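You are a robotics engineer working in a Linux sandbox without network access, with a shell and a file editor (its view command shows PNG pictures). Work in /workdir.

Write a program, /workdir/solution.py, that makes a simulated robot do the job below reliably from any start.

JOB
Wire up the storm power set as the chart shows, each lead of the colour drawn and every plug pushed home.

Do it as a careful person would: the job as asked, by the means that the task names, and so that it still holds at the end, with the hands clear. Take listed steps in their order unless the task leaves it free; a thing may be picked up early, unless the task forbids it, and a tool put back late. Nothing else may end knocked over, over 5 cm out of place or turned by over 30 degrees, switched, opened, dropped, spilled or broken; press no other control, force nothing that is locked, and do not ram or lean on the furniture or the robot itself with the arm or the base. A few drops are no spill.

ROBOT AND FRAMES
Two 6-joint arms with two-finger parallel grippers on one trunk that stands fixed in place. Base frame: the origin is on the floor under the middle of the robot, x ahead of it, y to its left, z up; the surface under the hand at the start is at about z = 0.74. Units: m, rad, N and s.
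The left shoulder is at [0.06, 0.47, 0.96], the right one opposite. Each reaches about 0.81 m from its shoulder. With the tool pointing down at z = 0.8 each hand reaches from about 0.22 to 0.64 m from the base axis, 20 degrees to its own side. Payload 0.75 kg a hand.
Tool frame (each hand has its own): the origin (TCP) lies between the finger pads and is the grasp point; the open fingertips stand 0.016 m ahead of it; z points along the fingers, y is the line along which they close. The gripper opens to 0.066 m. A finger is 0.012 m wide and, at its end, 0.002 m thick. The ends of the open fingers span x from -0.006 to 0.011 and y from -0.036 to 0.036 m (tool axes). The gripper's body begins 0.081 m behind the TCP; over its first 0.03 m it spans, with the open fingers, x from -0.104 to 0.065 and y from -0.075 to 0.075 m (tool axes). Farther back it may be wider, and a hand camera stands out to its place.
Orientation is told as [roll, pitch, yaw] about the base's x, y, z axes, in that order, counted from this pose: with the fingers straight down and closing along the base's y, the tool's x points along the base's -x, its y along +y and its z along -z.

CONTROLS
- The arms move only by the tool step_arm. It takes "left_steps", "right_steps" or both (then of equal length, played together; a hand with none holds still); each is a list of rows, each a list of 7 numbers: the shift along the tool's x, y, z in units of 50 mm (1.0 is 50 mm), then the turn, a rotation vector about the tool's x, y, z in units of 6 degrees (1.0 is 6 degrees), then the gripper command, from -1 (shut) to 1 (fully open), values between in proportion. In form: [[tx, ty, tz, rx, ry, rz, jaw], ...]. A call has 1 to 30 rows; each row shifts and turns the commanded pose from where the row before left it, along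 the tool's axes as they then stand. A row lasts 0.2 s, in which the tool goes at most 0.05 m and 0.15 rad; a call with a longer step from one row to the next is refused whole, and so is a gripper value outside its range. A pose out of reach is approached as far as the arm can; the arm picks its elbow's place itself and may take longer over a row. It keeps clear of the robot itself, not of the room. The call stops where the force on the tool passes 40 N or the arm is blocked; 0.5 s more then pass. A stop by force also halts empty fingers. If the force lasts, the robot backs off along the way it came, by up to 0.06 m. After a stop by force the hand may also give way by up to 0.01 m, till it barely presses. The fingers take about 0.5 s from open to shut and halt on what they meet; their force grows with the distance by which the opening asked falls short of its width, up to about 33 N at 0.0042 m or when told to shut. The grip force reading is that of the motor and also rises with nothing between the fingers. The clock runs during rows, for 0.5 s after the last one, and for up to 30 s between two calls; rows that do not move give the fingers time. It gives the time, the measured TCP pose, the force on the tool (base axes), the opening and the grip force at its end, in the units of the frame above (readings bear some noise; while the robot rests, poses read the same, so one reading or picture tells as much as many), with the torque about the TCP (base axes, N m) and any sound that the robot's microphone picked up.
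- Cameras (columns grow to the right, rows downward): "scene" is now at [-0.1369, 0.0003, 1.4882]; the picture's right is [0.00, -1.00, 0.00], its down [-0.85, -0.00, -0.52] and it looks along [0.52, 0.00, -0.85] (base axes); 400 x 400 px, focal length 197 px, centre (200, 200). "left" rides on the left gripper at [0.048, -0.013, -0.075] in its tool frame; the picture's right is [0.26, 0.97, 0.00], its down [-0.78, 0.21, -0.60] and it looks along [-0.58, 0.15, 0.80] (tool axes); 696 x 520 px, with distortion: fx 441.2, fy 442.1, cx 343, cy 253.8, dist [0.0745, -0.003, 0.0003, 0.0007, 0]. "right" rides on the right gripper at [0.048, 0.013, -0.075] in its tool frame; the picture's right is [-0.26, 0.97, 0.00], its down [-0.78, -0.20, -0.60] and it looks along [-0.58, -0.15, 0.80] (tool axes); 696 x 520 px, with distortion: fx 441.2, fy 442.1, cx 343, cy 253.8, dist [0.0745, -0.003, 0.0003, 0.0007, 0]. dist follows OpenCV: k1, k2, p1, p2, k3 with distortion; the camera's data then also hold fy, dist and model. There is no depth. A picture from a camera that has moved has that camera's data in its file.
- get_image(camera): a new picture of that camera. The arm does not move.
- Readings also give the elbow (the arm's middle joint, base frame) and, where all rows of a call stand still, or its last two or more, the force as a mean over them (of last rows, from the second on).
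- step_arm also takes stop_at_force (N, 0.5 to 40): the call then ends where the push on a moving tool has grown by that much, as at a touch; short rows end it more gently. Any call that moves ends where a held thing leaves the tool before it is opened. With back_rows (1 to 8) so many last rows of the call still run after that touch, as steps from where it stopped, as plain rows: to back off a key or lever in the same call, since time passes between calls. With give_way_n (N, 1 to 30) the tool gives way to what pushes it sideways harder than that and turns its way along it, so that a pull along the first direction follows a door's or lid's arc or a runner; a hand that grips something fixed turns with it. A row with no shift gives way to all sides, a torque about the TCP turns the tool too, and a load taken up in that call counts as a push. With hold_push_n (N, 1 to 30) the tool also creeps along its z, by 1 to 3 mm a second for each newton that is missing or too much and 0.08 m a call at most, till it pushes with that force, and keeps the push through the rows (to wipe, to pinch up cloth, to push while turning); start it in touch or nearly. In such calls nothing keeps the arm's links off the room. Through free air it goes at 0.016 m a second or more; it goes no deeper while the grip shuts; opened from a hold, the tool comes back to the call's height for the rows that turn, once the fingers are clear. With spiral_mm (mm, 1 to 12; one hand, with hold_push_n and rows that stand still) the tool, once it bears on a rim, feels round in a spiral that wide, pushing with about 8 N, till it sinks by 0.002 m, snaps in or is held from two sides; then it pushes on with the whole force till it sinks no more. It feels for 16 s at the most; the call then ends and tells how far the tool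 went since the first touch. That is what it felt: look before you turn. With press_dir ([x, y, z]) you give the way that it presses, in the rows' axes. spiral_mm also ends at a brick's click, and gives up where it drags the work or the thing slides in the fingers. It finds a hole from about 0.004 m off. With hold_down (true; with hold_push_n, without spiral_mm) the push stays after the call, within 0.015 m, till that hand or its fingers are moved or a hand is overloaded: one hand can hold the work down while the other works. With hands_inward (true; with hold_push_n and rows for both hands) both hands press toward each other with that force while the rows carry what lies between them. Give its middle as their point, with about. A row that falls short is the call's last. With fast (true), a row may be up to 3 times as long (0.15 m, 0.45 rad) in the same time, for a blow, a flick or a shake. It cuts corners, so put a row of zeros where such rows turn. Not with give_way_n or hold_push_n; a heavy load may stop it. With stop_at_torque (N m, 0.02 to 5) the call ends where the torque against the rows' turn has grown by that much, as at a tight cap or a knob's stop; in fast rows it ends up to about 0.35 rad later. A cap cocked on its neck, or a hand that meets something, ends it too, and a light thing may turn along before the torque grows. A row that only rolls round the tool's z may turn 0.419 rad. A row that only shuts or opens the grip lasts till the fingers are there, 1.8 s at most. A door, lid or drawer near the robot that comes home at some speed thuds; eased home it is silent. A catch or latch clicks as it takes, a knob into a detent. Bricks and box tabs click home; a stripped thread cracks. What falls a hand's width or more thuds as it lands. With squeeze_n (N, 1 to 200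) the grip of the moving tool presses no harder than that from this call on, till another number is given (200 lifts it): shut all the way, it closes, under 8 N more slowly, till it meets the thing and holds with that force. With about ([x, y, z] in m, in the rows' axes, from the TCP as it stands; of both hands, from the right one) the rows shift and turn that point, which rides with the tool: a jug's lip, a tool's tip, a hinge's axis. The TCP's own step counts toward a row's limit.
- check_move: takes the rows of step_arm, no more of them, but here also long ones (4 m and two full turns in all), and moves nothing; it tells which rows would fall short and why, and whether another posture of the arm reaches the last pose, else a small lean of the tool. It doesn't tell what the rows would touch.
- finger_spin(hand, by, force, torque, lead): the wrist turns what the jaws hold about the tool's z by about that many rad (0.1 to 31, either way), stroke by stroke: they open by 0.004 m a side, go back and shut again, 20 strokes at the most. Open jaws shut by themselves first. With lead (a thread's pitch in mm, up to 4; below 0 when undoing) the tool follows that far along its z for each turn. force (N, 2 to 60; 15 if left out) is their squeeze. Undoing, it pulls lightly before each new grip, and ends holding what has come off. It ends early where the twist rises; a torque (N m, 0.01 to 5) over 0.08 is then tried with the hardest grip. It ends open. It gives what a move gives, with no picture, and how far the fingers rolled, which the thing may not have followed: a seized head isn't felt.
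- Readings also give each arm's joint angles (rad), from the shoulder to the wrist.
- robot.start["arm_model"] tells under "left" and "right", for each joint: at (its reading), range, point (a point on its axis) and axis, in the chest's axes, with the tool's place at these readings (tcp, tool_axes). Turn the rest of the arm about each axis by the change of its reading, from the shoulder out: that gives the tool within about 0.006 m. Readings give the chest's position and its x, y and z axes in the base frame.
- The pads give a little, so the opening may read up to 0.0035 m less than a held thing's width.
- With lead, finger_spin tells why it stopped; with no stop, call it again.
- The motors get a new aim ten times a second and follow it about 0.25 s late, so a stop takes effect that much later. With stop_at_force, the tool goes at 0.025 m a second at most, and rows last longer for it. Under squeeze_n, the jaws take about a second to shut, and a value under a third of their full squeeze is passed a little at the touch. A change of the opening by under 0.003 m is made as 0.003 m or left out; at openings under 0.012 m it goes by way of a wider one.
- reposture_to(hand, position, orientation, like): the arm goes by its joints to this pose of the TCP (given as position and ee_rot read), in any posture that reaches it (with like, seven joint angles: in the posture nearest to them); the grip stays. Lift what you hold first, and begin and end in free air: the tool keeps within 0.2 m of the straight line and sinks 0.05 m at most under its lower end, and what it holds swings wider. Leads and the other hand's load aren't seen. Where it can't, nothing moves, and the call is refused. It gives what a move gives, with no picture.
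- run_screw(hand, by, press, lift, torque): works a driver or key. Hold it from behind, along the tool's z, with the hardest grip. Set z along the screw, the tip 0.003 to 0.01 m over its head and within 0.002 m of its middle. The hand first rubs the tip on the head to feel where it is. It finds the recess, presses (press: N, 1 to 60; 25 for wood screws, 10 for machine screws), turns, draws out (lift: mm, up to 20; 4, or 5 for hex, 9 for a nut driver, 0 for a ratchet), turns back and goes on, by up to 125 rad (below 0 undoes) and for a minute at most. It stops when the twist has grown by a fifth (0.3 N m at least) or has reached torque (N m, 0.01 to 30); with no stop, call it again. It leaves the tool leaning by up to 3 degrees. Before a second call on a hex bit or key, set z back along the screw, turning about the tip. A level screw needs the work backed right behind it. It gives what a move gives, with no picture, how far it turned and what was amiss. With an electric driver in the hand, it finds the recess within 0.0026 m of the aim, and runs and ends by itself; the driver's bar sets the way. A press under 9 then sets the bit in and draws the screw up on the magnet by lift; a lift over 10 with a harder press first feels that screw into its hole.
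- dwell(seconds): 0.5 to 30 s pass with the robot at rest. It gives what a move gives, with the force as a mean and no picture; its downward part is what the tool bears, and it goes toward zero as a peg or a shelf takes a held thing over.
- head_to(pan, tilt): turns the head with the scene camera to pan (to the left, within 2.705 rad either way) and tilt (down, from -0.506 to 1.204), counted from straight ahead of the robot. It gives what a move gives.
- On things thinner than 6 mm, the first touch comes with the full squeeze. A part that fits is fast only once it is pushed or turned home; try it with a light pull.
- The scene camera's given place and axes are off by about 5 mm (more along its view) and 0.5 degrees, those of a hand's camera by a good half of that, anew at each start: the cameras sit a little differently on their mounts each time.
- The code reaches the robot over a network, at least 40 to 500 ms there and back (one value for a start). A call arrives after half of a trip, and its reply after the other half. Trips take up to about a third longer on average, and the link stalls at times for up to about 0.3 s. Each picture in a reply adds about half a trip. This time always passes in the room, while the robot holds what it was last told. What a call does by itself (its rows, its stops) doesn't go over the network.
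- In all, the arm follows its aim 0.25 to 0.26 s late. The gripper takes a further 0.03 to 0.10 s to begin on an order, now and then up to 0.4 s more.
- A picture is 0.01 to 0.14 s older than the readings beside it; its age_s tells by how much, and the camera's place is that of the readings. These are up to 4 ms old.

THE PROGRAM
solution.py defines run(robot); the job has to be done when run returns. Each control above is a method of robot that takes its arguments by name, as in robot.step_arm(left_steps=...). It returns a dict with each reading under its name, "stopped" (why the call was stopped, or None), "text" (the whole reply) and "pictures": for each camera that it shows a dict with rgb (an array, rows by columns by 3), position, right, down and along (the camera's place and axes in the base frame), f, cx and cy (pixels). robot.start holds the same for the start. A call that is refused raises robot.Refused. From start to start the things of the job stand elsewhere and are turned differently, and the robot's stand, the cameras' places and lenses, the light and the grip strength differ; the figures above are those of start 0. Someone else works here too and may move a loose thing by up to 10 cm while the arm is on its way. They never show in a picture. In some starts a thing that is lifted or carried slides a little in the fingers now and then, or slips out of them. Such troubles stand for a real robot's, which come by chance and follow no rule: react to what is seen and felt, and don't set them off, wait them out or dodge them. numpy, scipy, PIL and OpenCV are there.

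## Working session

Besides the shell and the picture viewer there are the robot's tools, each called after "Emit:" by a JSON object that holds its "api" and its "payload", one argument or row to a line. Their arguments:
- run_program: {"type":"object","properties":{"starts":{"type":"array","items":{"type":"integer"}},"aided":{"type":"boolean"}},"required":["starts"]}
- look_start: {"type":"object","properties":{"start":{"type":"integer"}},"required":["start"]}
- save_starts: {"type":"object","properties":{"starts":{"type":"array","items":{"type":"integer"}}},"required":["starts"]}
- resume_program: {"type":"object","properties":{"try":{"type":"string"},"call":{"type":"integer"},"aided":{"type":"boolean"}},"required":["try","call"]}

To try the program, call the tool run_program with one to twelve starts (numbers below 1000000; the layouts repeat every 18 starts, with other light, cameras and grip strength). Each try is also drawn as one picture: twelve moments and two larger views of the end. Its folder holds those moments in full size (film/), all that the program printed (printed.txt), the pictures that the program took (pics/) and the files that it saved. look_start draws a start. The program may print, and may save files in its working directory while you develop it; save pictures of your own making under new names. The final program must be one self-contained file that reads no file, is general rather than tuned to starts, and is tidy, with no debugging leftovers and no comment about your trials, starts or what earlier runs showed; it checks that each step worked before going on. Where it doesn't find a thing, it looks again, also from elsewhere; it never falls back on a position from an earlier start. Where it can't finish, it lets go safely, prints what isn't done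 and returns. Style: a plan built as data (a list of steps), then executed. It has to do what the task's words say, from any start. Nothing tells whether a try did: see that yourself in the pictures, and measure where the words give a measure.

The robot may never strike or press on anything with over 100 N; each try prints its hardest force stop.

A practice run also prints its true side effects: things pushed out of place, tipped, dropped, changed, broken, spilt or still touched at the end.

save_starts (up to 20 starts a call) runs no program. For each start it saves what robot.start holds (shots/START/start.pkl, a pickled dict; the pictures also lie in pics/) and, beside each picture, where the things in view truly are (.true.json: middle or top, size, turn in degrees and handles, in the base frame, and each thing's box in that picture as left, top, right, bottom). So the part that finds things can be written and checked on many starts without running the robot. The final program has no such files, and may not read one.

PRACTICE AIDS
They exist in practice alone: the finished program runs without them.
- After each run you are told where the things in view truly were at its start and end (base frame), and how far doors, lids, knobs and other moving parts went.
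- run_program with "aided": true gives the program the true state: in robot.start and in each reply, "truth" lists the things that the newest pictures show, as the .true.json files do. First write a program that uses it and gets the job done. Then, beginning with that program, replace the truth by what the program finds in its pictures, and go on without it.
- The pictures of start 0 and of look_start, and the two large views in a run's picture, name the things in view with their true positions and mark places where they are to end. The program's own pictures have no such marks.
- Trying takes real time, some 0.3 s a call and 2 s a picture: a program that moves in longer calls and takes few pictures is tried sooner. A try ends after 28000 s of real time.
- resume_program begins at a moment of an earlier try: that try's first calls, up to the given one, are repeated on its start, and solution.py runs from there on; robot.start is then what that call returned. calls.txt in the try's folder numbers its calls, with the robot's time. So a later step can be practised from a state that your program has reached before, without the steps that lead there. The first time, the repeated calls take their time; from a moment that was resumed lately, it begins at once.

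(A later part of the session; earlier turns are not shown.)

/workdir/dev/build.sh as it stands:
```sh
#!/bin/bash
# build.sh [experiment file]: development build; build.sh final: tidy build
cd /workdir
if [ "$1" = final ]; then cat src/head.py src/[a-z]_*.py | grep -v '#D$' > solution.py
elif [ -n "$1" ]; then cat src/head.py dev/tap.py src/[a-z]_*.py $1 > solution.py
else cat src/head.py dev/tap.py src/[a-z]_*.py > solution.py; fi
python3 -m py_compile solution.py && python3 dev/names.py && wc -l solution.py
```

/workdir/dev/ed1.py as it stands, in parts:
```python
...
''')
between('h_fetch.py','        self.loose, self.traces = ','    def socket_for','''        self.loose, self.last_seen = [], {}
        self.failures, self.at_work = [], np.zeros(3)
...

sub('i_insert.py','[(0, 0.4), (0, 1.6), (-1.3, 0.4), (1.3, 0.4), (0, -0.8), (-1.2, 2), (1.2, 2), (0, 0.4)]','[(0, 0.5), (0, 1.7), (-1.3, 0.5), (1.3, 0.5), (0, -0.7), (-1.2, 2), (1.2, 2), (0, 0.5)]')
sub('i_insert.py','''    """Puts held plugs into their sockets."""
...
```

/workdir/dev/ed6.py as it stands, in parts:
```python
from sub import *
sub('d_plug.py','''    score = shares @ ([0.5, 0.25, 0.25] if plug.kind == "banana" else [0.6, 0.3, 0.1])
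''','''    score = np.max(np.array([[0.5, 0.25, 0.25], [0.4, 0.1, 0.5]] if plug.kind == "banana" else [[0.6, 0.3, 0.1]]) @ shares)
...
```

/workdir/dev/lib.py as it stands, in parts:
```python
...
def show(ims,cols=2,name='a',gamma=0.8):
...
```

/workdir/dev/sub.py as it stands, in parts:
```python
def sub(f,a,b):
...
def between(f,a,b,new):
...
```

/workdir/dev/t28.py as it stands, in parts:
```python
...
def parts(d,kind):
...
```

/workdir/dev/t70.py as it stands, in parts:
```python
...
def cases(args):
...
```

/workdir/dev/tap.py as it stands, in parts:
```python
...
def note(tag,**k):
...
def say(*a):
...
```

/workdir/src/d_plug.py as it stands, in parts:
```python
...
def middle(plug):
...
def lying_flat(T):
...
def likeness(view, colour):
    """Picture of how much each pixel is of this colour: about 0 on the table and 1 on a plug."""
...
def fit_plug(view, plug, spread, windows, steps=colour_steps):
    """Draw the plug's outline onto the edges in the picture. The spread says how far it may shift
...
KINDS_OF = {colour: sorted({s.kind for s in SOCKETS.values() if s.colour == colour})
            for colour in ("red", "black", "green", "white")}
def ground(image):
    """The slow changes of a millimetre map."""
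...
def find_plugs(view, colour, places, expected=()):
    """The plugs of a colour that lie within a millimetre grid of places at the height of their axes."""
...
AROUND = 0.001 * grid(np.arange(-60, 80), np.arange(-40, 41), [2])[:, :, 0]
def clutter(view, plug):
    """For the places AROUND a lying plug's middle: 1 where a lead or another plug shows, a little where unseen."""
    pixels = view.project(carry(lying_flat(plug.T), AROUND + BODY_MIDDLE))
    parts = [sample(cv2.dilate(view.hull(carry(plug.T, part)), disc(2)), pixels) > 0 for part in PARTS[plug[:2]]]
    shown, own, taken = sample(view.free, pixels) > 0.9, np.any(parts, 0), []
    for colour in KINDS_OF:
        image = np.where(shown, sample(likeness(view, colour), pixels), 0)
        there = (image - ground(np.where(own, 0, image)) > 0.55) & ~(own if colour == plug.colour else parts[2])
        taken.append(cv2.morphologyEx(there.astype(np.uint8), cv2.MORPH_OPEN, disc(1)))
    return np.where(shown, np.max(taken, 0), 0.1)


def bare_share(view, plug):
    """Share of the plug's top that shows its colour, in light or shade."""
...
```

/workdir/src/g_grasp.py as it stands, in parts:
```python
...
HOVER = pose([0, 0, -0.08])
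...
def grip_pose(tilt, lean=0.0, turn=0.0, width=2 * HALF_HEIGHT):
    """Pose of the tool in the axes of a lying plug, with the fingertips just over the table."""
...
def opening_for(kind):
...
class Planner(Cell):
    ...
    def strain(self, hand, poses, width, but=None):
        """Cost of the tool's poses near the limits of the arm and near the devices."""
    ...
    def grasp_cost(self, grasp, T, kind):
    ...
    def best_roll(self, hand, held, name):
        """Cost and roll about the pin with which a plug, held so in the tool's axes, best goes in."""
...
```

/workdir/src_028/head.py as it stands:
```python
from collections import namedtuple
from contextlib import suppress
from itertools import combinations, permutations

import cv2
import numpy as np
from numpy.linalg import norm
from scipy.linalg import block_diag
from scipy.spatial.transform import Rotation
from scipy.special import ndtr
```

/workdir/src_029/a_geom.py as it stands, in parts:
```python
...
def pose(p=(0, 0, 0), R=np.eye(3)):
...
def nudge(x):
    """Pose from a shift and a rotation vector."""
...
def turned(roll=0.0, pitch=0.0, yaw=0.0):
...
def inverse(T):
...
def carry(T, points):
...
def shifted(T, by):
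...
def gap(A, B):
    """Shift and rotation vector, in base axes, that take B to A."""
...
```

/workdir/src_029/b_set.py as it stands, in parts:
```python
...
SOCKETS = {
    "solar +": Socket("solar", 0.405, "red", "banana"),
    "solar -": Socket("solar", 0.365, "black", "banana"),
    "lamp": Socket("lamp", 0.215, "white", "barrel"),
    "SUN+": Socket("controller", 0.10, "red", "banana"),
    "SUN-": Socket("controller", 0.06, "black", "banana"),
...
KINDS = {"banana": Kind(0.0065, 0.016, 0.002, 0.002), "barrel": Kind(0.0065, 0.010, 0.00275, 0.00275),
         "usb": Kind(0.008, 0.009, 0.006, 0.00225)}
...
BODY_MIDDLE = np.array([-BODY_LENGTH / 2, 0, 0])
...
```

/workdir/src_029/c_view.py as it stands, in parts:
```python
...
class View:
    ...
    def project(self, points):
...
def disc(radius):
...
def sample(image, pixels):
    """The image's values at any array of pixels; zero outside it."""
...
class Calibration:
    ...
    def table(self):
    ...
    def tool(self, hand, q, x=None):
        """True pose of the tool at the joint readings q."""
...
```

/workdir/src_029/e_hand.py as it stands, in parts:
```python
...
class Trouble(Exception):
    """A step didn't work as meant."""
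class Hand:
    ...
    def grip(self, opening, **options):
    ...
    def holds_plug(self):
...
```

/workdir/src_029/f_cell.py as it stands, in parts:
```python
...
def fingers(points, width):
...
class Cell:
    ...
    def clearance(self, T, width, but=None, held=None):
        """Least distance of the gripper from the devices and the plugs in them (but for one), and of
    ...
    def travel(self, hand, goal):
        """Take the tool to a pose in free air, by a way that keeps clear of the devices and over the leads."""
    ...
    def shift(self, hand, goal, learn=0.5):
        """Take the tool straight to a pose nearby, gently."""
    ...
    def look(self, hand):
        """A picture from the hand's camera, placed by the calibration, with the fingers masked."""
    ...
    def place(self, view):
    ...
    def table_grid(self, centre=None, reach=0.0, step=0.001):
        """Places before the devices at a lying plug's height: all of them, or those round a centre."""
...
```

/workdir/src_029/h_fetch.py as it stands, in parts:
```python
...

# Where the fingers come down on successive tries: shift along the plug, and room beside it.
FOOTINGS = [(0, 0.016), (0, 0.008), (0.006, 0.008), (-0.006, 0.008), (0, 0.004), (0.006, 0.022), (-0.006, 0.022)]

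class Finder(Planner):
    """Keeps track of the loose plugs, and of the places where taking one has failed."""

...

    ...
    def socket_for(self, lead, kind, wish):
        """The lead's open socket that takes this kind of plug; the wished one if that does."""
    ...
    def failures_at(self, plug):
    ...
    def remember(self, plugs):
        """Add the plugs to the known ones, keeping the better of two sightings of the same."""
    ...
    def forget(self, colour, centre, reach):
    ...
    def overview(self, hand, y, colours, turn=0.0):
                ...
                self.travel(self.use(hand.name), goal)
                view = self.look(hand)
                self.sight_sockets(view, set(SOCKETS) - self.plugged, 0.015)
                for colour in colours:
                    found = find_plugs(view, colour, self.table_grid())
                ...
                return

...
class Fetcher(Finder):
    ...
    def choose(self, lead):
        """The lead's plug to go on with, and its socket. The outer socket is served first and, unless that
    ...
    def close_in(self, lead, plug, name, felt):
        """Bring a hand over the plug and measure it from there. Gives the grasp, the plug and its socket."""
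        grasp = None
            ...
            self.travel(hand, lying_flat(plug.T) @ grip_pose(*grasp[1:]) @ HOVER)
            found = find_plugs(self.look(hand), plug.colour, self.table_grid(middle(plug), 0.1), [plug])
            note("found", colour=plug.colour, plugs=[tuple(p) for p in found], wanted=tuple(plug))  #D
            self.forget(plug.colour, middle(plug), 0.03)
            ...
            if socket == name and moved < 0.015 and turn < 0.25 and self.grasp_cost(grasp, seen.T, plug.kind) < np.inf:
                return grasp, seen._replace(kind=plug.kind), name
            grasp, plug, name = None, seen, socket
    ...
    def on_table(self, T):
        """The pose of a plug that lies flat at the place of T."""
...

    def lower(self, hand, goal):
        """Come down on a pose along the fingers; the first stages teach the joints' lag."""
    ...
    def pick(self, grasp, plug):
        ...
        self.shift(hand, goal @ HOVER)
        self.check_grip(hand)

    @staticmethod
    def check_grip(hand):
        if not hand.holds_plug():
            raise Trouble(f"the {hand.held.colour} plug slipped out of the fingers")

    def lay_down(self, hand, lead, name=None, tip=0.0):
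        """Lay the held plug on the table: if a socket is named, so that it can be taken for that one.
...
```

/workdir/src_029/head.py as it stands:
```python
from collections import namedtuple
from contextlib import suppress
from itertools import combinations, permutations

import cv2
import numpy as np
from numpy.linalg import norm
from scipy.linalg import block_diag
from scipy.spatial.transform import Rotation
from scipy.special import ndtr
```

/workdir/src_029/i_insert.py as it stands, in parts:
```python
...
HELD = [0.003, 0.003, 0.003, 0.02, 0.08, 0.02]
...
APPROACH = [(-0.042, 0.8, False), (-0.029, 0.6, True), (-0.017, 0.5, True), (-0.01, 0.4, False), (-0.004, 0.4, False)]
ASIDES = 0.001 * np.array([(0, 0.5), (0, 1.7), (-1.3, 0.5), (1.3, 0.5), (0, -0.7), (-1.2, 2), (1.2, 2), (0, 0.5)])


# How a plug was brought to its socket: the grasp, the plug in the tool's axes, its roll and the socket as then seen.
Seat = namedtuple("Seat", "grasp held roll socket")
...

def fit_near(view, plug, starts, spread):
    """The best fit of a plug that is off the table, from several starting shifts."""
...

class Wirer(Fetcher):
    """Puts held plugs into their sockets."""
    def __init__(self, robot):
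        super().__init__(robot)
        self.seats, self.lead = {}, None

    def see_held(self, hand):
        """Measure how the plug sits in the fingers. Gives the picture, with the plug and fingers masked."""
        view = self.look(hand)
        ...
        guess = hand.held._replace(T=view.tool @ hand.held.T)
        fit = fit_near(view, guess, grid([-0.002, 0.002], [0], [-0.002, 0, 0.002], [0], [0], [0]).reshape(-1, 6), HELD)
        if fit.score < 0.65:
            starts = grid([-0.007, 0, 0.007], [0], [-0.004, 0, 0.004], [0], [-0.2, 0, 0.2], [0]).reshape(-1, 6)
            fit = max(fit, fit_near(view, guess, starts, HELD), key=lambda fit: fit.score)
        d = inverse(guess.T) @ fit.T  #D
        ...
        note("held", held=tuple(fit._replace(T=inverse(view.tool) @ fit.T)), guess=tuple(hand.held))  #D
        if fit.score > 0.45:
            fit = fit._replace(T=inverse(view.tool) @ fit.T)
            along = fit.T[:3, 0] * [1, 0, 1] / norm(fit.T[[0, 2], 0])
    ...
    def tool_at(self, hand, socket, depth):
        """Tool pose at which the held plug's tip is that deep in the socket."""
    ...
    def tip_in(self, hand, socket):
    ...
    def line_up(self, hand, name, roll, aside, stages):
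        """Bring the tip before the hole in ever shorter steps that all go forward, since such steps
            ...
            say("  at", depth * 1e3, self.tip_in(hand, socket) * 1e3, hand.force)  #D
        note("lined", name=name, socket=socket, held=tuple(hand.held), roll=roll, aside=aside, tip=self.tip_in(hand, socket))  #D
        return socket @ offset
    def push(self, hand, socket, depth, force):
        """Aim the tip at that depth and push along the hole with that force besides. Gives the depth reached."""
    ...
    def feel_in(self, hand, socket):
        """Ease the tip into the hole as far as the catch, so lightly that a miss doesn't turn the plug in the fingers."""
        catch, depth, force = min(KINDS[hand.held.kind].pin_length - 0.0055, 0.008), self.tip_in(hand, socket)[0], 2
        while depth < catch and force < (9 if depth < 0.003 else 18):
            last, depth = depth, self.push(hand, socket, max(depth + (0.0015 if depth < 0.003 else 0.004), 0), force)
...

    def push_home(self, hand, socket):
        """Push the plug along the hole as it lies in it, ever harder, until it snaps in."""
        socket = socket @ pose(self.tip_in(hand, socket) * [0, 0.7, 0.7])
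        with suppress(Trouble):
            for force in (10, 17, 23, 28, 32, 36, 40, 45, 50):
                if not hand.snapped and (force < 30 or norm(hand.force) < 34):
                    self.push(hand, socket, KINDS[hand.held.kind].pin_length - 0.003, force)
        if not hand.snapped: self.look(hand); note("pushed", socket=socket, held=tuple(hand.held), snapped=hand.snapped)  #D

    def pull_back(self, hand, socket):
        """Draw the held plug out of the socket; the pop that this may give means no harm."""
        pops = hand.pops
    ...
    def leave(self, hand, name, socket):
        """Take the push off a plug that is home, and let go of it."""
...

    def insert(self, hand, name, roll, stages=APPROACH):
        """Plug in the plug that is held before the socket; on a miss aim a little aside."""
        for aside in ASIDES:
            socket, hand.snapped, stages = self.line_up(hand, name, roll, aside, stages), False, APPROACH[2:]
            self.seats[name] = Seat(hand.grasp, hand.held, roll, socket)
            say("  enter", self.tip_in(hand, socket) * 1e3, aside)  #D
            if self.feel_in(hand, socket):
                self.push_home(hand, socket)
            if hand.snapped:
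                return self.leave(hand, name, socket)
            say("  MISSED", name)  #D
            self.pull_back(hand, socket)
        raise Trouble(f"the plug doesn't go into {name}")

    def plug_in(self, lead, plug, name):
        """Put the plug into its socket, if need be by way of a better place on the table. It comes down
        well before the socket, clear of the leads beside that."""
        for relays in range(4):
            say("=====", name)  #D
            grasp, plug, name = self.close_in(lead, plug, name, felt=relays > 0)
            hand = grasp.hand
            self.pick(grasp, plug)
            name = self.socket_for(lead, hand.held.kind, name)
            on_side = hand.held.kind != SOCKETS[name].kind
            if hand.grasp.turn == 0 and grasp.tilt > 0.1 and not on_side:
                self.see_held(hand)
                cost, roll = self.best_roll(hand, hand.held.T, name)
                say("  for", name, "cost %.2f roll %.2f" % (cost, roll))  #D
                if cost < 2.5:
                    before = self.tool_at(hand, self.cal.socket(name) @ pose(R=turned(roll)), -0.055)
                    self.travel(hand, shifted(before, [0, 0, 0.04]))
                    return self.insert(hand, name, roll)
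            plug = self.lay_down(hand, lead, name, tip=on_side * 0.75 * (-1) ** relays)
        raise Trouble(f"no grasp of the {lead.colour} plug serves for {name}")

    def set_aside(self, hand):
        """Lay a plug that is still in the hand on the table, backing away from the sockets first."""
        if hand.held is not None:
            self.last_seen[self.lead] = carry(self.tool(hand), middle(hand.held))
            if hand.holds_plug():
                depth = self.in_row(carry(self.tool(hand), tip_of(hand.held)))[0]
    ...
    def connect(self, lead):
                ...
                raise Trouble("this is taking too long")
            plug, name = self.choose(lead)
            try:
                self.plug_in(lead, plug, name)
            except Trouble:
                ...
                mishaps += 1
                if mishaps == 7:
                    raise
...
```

View /workdir/v/a.png

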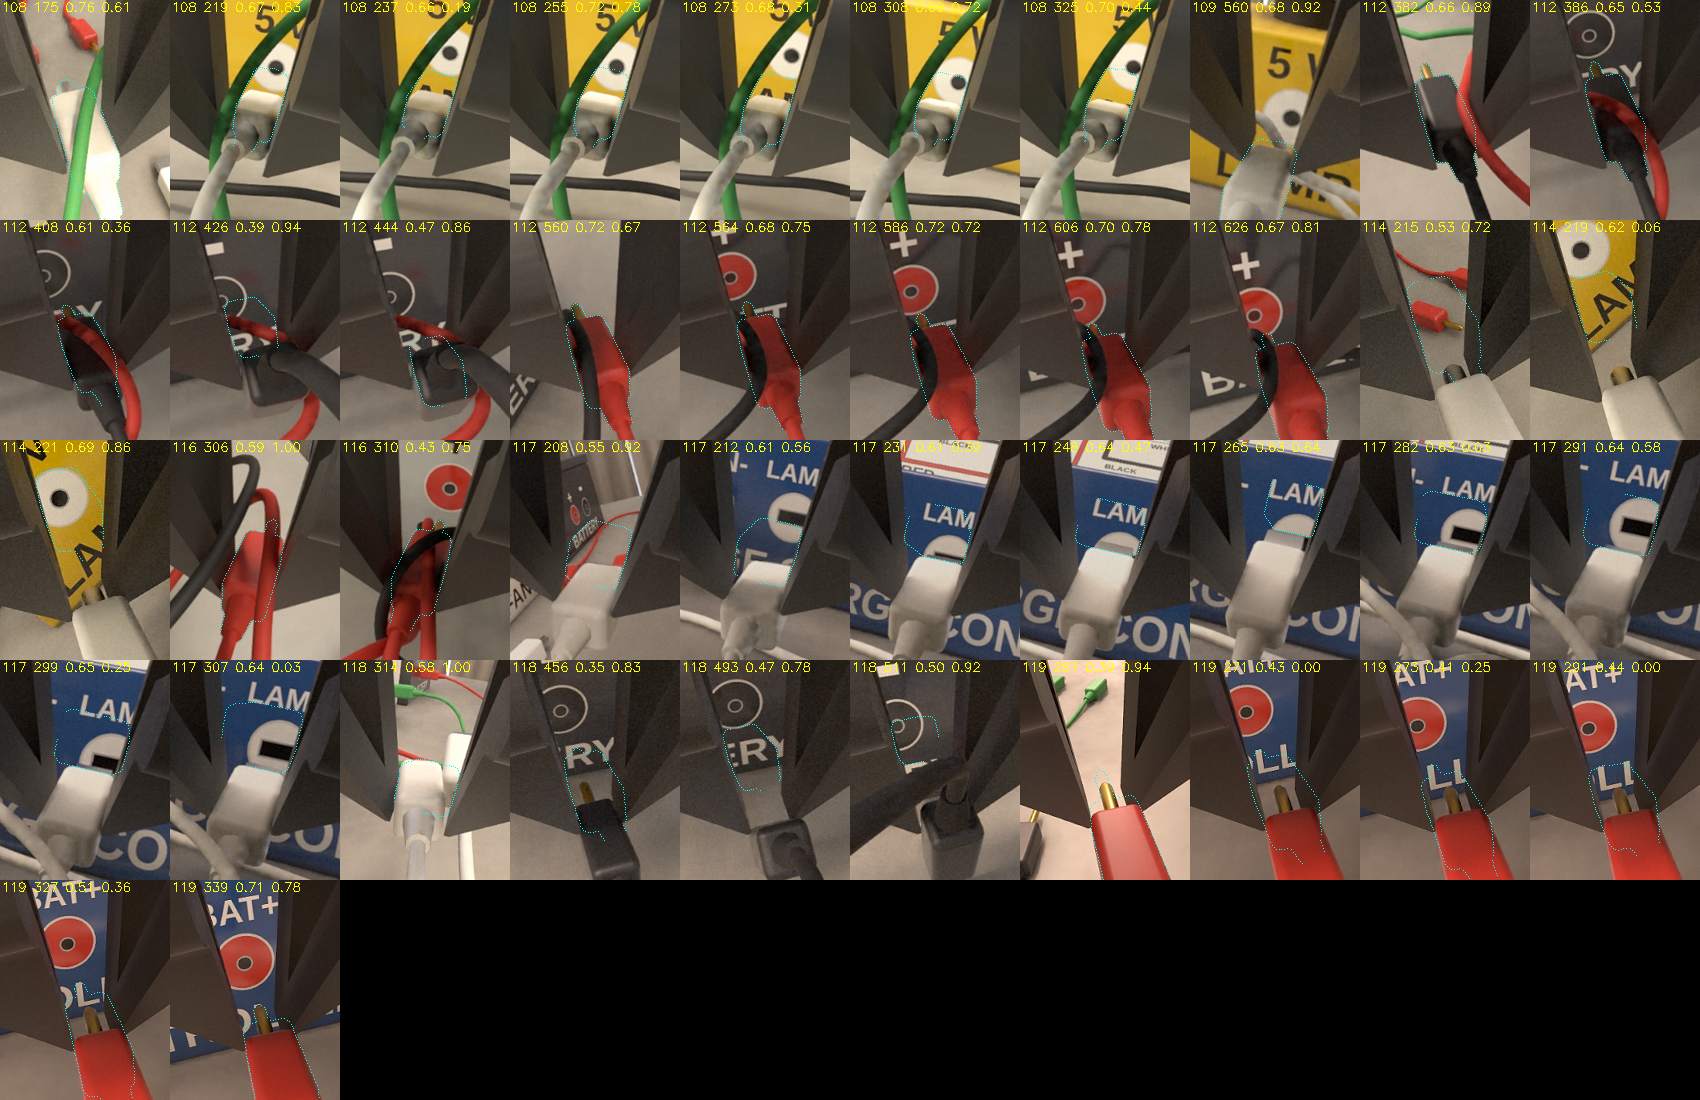

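```bash
cd /workdir; python3 - <<'EOF'
import sys; sys.path.insert(0,'dev')
from sub import *
f='h_fetch.py'
between(f,'# Where the fingers come down on successive','class Finder','')
sub(f,'''        """Bring a hand over the plug and measure it from there. Gives the grasp, the plug and its socket."""''',
'''        """Bring a hand over the plug and measure it from there. Gives the grasp, the plug, its socket and the picture."""''')
sub(f,'''            found = find_plugs(self.look(hand), plug.colour, self.table_grid(middle(plug), 0.1), [plug])
''','''            view = self.look(hand)
            found = find_plugs(view, plug.colour, self.table_grid(middle(plug), 0.1), [plug])
''')
sub(f,"return grasp, seen._replace(kind=plug.kind), name","return grasp, seen._replace(kind=plug.kind), name, view")
between(f,'    def lower(self, hand, goal):','    @staticmethod\n    def check_grip','''    def lower(self, hand, goal, opening=None):
        """Come down on a pose along the fingers. The first stages teach the joints' lag; after them,
        just above a plug's height, the fingers may be set to an opening."""
        for back, learn in ((0.036, 0.8), (0.025, 0.6), (0.017, 0.5)):
            self.shift(hand, goal @ pose([0, 0, -back]), learn)
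        if opening:
            hand.grip(opening)
        self.shift(hand, goal, 0)
        say("  lower", gap(self.tool(hand), goal)[:3] * 1e3, hand.force)  #D

    def landing(self, grasp, plug, taken):
        """How far along a crowded plug the fingers best come down; after failures there, the next best."""
        options = [(crowding(taken, plug, along, 0.005) + 2 * crowding(taken, plug, along, 0) + 1000 * abs(along), along)
                   for along in np.arange(-3, 4) * 0.008
                   if along == 0 or self.grasp_cost(grasp, plug.T @ pose([along, 0, 0]), plug.kind) < np.inf]
        say("  landings", [(round(a * 1e3), round(c)) for c, a in options])  #D
        return sorted(options)[self.failures_at(plug) // 2 % len(options)][1]

    def work_in(self, grasp, plug, goal, along):
        """Get the fingers round a crowded plug. They come down shut, so that no lead gets between them, part
        just over the plug, go down close beside it and comb along it to their place."""
        hand = grasp.hand
        width = 2 * KINDS[plug.kind].half_width + 0.012 * abs(np.sin(grasp.turn))
        start = shifted(goal, along * lying_flat(plug.T)[:3, 0])
        hand.grip(0.002)
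        self.lower(hand, start, width + 0.004)
        on_top = self.tool(hand)[2, 3] > start[2, 3] + 0.008
        if on_top or along:
            hand.grip(width + (0.013 if on_top else 0.0075))
            for T in [start] * int(on_top) + [goal] * bool(along):
                self.shift(hand, T, 0)

    def drag(self, grasp, plug, taken):
        """Pull whatever the fingers have closed on to the plug's freer side, so that it comes to lie anew."""
        free = -1 if np.sum(taken * AROUND[..., 1] * (norm(AROUND, axis=-1) < 0.03)) > 0 else 1
        for side, lean in product((free, -free), (0.3, -0.3, 0)):
            T, askew = self.on_table(plug.T) @ pose([-0.01, 0.025 * side, 0]), grasp._replace(lean=grasp.lean + lean)
            if self.grasp_cost(askew, T, plug.kind) < np.inf:
                self.remember([plug._replace(T=T)])
                self.at_work = carry(T, BODY_MIDDLE)
                return self.shift(grasp.hand, shifted(T @ grip_pose(*askew[1:]), [0, 0, 0.003]), 0)
        self.remember([plug])

    def pick(self, grasp, plug, view):
        """Grip the lying plug and lift it, from under a lead if one lies on its front. Its width in the
        fingers tells its kind."""
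        hand, taken = grasp.hand, clutter(view, plug)
        goal = self.on_table(plug.T) @ grip_pose(*grasp[1:])
        crowded = crowding(taken, plug, 0, 0.012) + crowding(taken, plug, 0.016, 0.005) > 15 or self.failures_at(plug) > 0
        along = self.landing(grasp, plug, taken) if crowded else 0
        say("  crowded", crowded, along, crowding(taken, plug, 0, 0.012), crowding(taken, plug, 0.016, 0.005))  #D
        if crowded:
            self.work_in(grasp, plug, goal, along)
        else:
            hand.grip(opening_for(plug.kind))
            self.lower(hand, goal)
        say("down", gap(self.tool(hand), goal) * 1e3, hand.force)  #D
        hand.grip(hand.LIGHT, squeeze_n=10)
        say("gentle %.1f" % (hand.width * 1e3), hand.reply[hand.name + "_finger_force"])  #D
        if hand.width > 2 * KINDS[plug.kind].half_width + 0.0005:
            self.shift(hand, goal @ pose([0, 0, -0.006]), 0)
            say("lifted %.1f" % (hand.width * 1e3))  #D
        if hand.width < 0.0175:
            hand.grip(hand.TIGHT, squeeze_n=200)
        kinds = [kind for kind in KINDS_OF[plug.colour] if -0.0027 < hand.width - 2 * KINDS[kind].half_width < 0.0003]
        say("width %.1f" % (hand.width * 1e3), kinds, hand.reply[hand.name + "_finger_force"])  #D
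        self.forget(plug.colour, middle(plug), 0.015)
        if not kinds:
            self.look(hand)  #D
            if hand.holds_plug():
                self.drag(grasp, plug, taken)
            raise Trouble(f"the fingers didn't close on the {plug.colour} plug alone")
        hand.grasp = grasp._replace(turn=np.pi * round(grasp.turn / np.pi))
        hand.held = plug._replace(kind=kinds[0], T=inverse(grip_pose(grasp.tilt, 0, hand.grasp.turn)))
        drawn = shifted(goal, [0, 0, 0.005] - 0.025 * lying_flat(plug.T)[:3, 0])
        if along <= 0 and crowding(taken, plug, along + 0.018, 0.003) > 15 and self.strain(hand, [drawn, drawn @ HOVER], hand.width) < np.inf:
            say("  draw back")  #D
            goal = drawn
            self.shift(hand, goal, 0)
        self.shift(hand, goal @ HOVER)
        self.check_grip(hand)

''')
sub('head.py','combinations, permutations','combinations, permutations, product')
sub('d_plug.py','def bare_share(view, plug):','''def crowding(taken, plug, along, beside):
    """Square millimetres of clutter within a finger's reach of a place along the plug, and so far beside it."""
    x, y = AROUND[..., 0] - along, AROUND[..., 1]
    return taken[(-0.0085 < x) & (x < 0.0105) & (abs(y) < KINDS[plug.kind].half_width + beside)].sum()


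def bare_share(view, plug):''')

f='i_insert.py'
sub(f,'''ASIDES = 0.001 * np.array([(0, 0.5), (0, 1.7), (-1.3, 0.5), (1.3, 0.5), (0, -0.7), (-1.2, 2), (1.2, 2), (0, 0.5)])

''','''ASIDES = 0.001 * np.array([(0, 0.5), (0, 1.7), (0, -0.7), (-1.3, 0.5), (1.3, 0.5), (0, 0.5)])

# The pushes that take a plug home: force, and how far the hand bears to the left and upward meanwhile.
PUSHES = [(10, 0, 0), (15, 0, 0), (19, 0, 0), (23, 0, 0), (26, 0, 0), (29, 0, 0), (26, 0, -0.0015),
          (26, 0, 0.0015), (26, 0.002, 0), (26, -0.002, 0), (32, 0, 0)]
''')
between(f,'def fit_near(','class Wirer','''def fit_near(view, plug, starts):
    """The best fit of a held plug from several starting shifts; none is good whose top isn't bare."""
    steps, windows = (any_steps, (2, 1.5, 1, 0.7, 0.4)) if plug.colour == "white" else (colour_steps, (3, 2, 1.2, 0.7, 0.4))
    fits = [fit_plug(view, plug._replace(T=plug.T @ nudge(start)), HELD, windows, steps) for start in starts]
    fits = [fit._replace(score=fit.score * np.interp(bare_share(view, fit), (0, 0.8, 0.95), (0, 0.7, 1))) for fit in fits]
    return max(fits, key=lambda fit: fit.score)


''')
sub(f,"self.seats, self.lead = {}, None","self.seats, self.lead, self.wary = {}, None, True")
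sub(f,'''        """Measure how the plug sits in the fingers. Gives the picture, with the plug and fingers masked."""''',
'''        """Measure how the plug sits in the fingers; it must not have slid far, nor have a lead caught on it.
        Gives the picture, with the plug and fingers masked."""''')
sub(f,".reshape(-1, 6), HELD)",".reshape(-1, 6))")
sub(f,"fit_near(view, guess, starts, HELD)","fit_near(view, guess, starts)")
sub(f,'''        if fit.score > 0.45:
''','''        if fit.score < 0.58 and self.wary:
            raise Trouble(f"the {fit.colour} plug doesn't sit well in the fingers")
        if fit.score > 0.45:
''')
sub(f,'''            self.check_grip(hand)
            if look:
''','''            self.check_grip(hand)
            if norm(self.tip_in(hand, socket @ offset)[1:]) > (0.016 if learn > 0.5 else 0.009):
                say("  at", depth * 1e3, self.tip_in(hand, socket) * 1e3, hand.force)  #D
                raise Trouble(f"the {hand.held.colour} plug is held back on its way to {name}")
            if look:
''')
sub(f,'''        note("lined",''','''        if self.clearance(self.tool_at(hand, socket @ offset, KINDS[hand.held.kind].pin_length), hand.width, name) < 0:
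            raise Trouble(f"the {hand.held.colour} plug has shifted too far in the fingers")
        note("lined",''')
sub(f,"while depth < catch and force < (9 if depth < 0.003 else 18):","while depth < catch and force < np.interp(depth, (0.001, 0.003), (9, 18)):")
between(f,'    def push_home(','    def pull_back','''    def push_home(self, hand, socket):
        """Push the plug along the hole as it lies in it, ever harder, until it snaps in or the fingers slide on it."""
        length, tip = KINDS[hand.held.kind].pin_length, self.tip_in(hand, socket)
        socket, depth = socket @ pose(tip * [0, 0.7, 0.7]), max(tip[0], length - 0.005)
        with suppress(Trouble):
            for force, *aside in PUSHES:
                if not hand.snapped and depth < length + 0.006:
                    depth = self.push(hand, socket @ pose([0, *aside]), depth + 0.001, force)
        if not hand.snapped: self.look(hand); note("pushed", socket=socket, held=tuple(hand.held), snapped=hand.snapped)  #D

''')
between(f,'    def insert(','    def set_aside','''    def insert(self, hand, name, roll, stages=APPROACH):
        """Plug in the plug that is held before the socket; on a miss aim a little aside. If it jams twice, give up this grasp."""
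        jams = 0
        for aside in ASIDES:
            socket, hand.snapped, stages = self.line_up(hand, name, roll, aside, stages), False, APPROACH[2:]
            self.seats[name] = Seat(hand.grasp, hand.held, roll, socket)
            say("  enter", self.tip_in(hand, socket) * 1e3, aside)  #D
            if self.feel_in(hand, socket):
                self.push_home(hand, socket)
                jams += 1
            if hand.snapped:
                return self.leave(hand, name, socket)
            say("  MISSED", name)  #D
            self.pull_back(hand, socket)
            if jams == 2:
                break
        raise Trouble(f"the plug doesn't go into {name}")

    def plug_in(self, lead, plug, name):
        """Put the plug into its socket, if need be by way of a better place on the table. It comes down
        well before the socket, clear of the leads beside that."""
        for relays in range(4):
            say("=====", name)  #D
            grasp, plug, name, view = self.close_in(lead, plug, name, felt=relays > 0)
            hand = grasp.hand
            self.pick(grasp, plug, view)
            name = self.socket_for(lead, hand.held.kind, name)
            on_side = hand.held.kind != SOCKETS[name].kind
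            if hand.grasp.turn == 0 and grasp.tilt > 0.1 and not on_side:
                self.see_held(hand)
                cost, roll = self.best_roll(hand, hand.held.T, name)
                say("  for", name, "cost %.2f roll %.2f" % (cost, roll))  #D
                if cost < 2.5:
                    before = self.tool_at(hand, self.cal.socket(name) @ pose(R=turned(roll)), -0.055)
                    self.travel(hand, shifted(before, [0, 0, 0.04]))
                    return self.insert(hand, name, roll)
            plug = self.lay_down(hand, lead, name, tip=on_side * 0.75 * (-1) ** relays)
        raise Trouble(f"no grasp of the {lead.colour} plug serves for {name}")

''')
sub(f,'''            plug, name = self.choose(lead)
            try:''','''            plug, name = self.choose(lead)
            self.wary = mishaps % 4 < 3
            try:''')
sub(f,"mishaps == 7","mishaps == 8")
EOF
sed -i 's/^CAP=.*/CAP=[1500]/' dev/tap.py; dev/build.sh
cat > dev/t73.py <<'EOF'
# landing choice on all close looks
from t70 import cases
from lib import *
ims=[]; n=0
for run,e,v,p in cases([f'{sys.argv[1]}s{s}:all' for s in sys.argv[2:]]):
    m=clutter(v,p); c=crowding(m,p,0,0.012)+crowding(m,p,0.016,0.005); n+=1
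    if c>float(os.environ.get('T',8)):
        al=min((crowding(m,p,a,0.005)+2*crowding(m,p,a,0)+1000*abs(a),a) for a in np.arange(-3,4)*0.008)[1]
        db=al<=0 and crowding(m,p,al+0.018,0.003)>15
        px=v.project(carry(lying_flat(p.T),AROUND+BODY_MIDDLE)); im=sample(v.rgb,px); im[m>0.9]=im[m>0.9]*0.6+(100,0,100)
        i=int(60+al*1e3); im[i-6:i+7,[30,31,49,50]]=(0,255,255); im=im[20:-25,10:-10]
        im=cv2.resize(im[::-1,::-1],None,fx=2,fy=2,interpolation=cv2.INTER_NEAREST).copy(); cv2.putText(im,'%s %d c%d%s'%(run[9:],e['n'],c,' D'*db),(1,11),0,.4,(255,255,0)); ims.append(im)
print(n,len(ims)); show(ims[:84],12)
EOF
rm -f v/a.png; cd dev; python3 t73.py 029 108 109 110 111 112 113 114 115 116 117 118 119
```

```text
1836 solution.pyTraceback (most recent call last):
  File "/workdir/dev/t73.py", line 12, in <module>
    im=cv2.resize(im[::-1,::-1],None,fx=2,fy=2,interpolation=cv2.INTER_NEAREST).copy(); cv2.putText(im,'%s %d c%d%s'%(run[9:],e['n'],c,' D'*db),(1,11),0,.4,(255,255,0)); ims.append(im)
                                                                                                                                       ~~~~^~~
TypeError: can't multiply sequence by non-int of type 'numpy.bool'
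```

View /workdir/v/a.png

```text
The path /workdir/v/a.png does not exist. Please provide a valid path.
```

```bash
cd /workdir/dev; sed -i "s/' D'\*db/' D'*int(db)/" t73.py; python3 t73.py 029 108 109 110 111 112 113 114 115 116 117 118 119
```

```text
192 84
```

View /workdir/v/a.png

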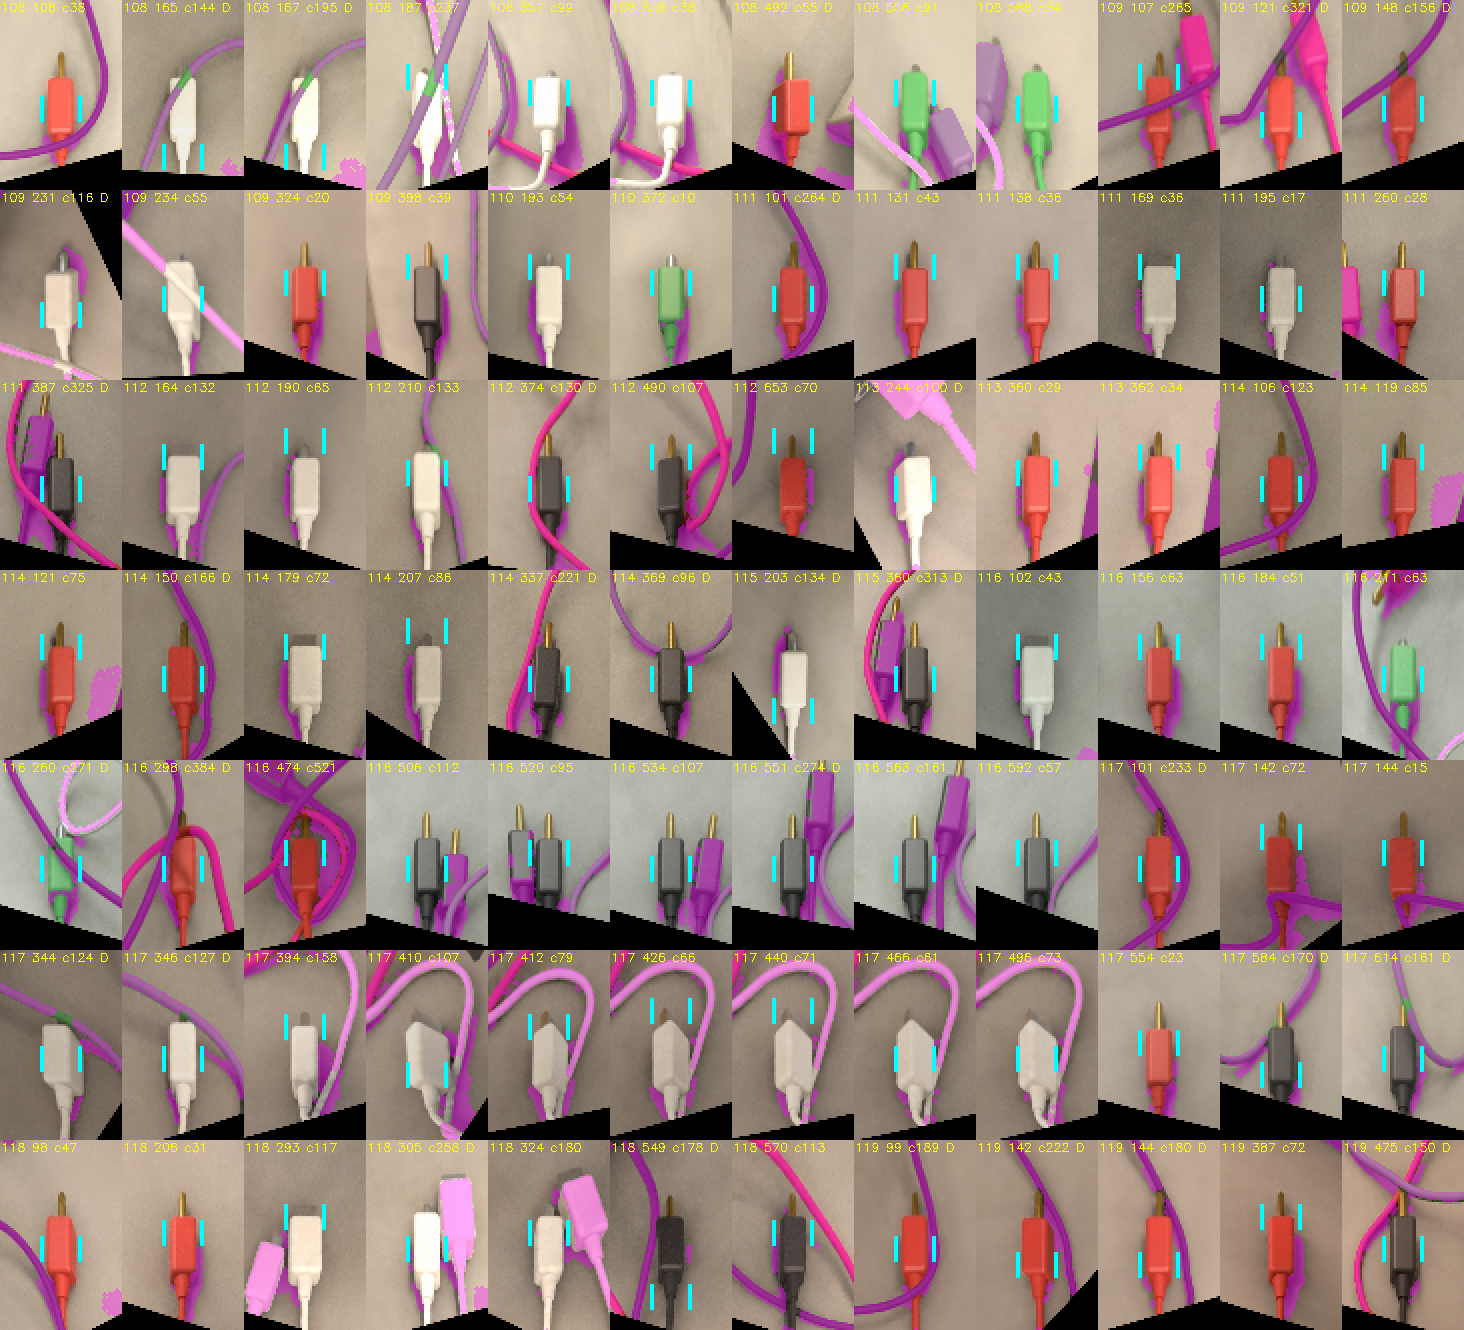

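```bash
cd /workdir; python3 - <<'EOF'
import sys; sys.path.insert(0,'dev')
from sub import *
sub('d_plug.py','''    for colour in KINDS_OF:
        image = np.where(shown, sample(likeness(view, colour), pixels), 0)
        there = (image - ground(np.where(own, 0, image)) > 0.55) & ~(own if colour == plug.colour else parts[2])
''','''    shadow = 0.35 * cv2.dilate(own.astype(np.uint8), disc(5))
    for colour in KINDS_OF:
        image = np.where(shown, sample(likeness(view, colour), pixels), 0)
        there = image - ground(np.where(own, 0, image)) > 0.55 + shadow * (colour == "black")
        there &= ~(own if colour == plug.colour else parts[2] & ~parts[0])
''')
sub('h_fetch.py','+ 1000 * abs(along)','+ 1500 * abs(along)')
EOF
cd dev; sed -i 's/+1000\*abs/+1500*abs/' t73.py; python3 t73.py 029 108 109 110 111 112 113 114 115 116 117 118 119
```

```text
192 65
```

View /workdir/v/a.png

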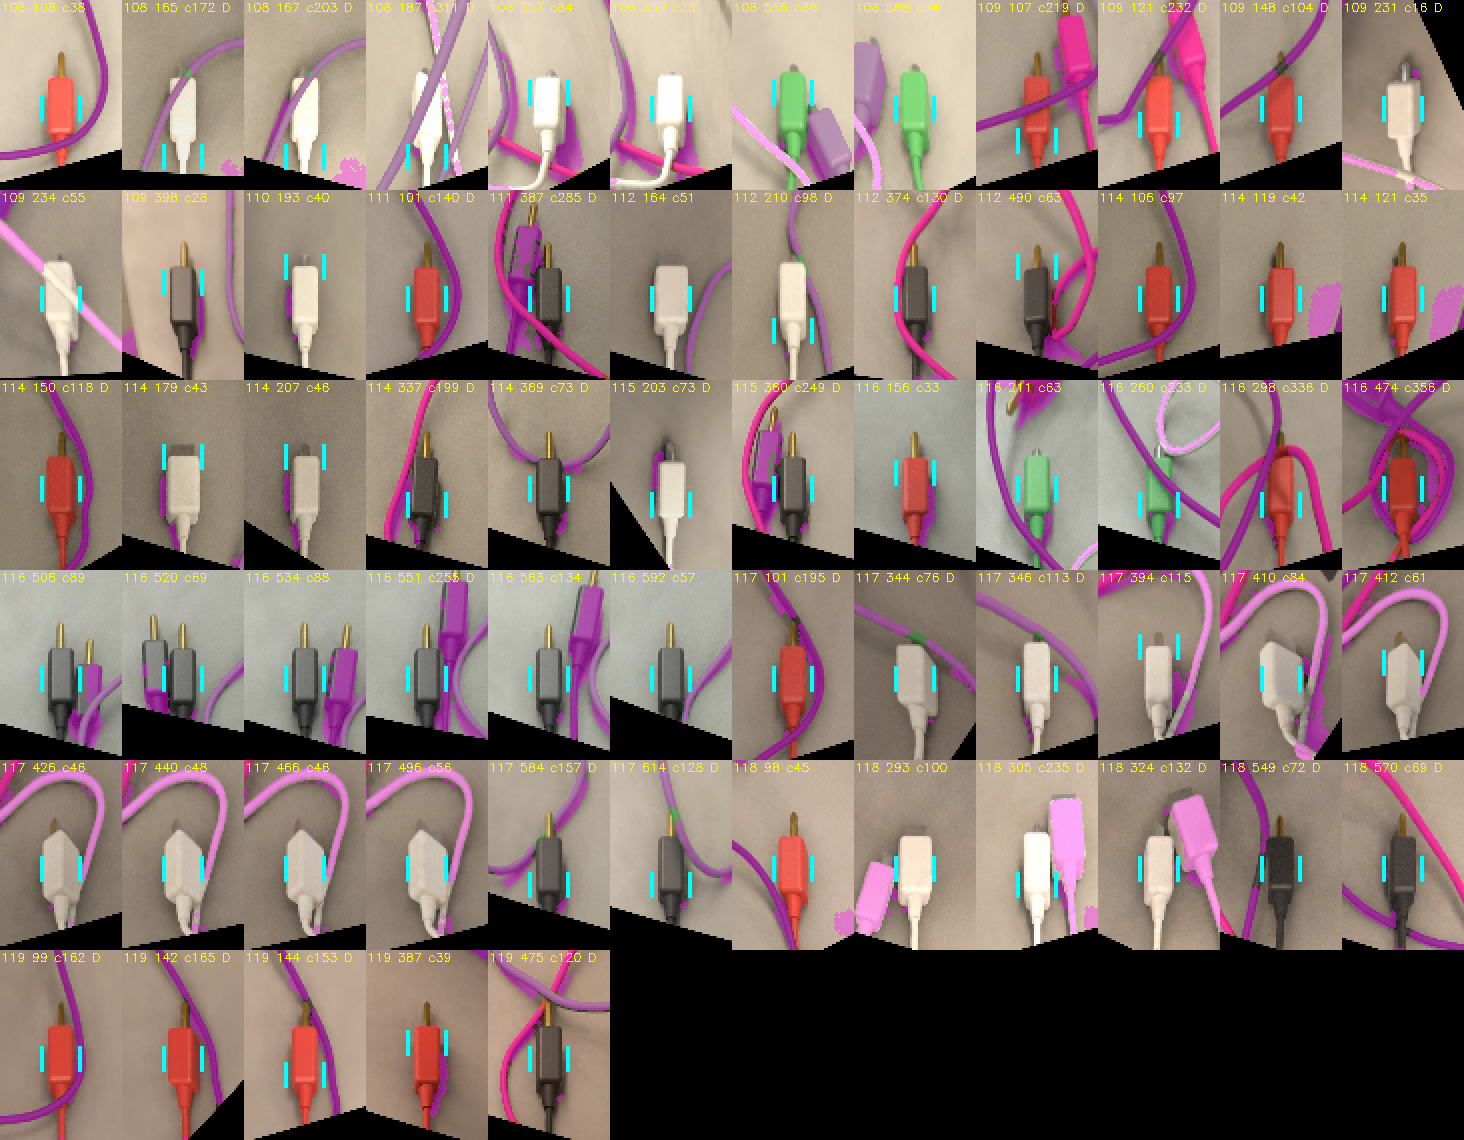

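```bash
cd /workdir; dev/build.sh
```

```text
1838 solution.py
```

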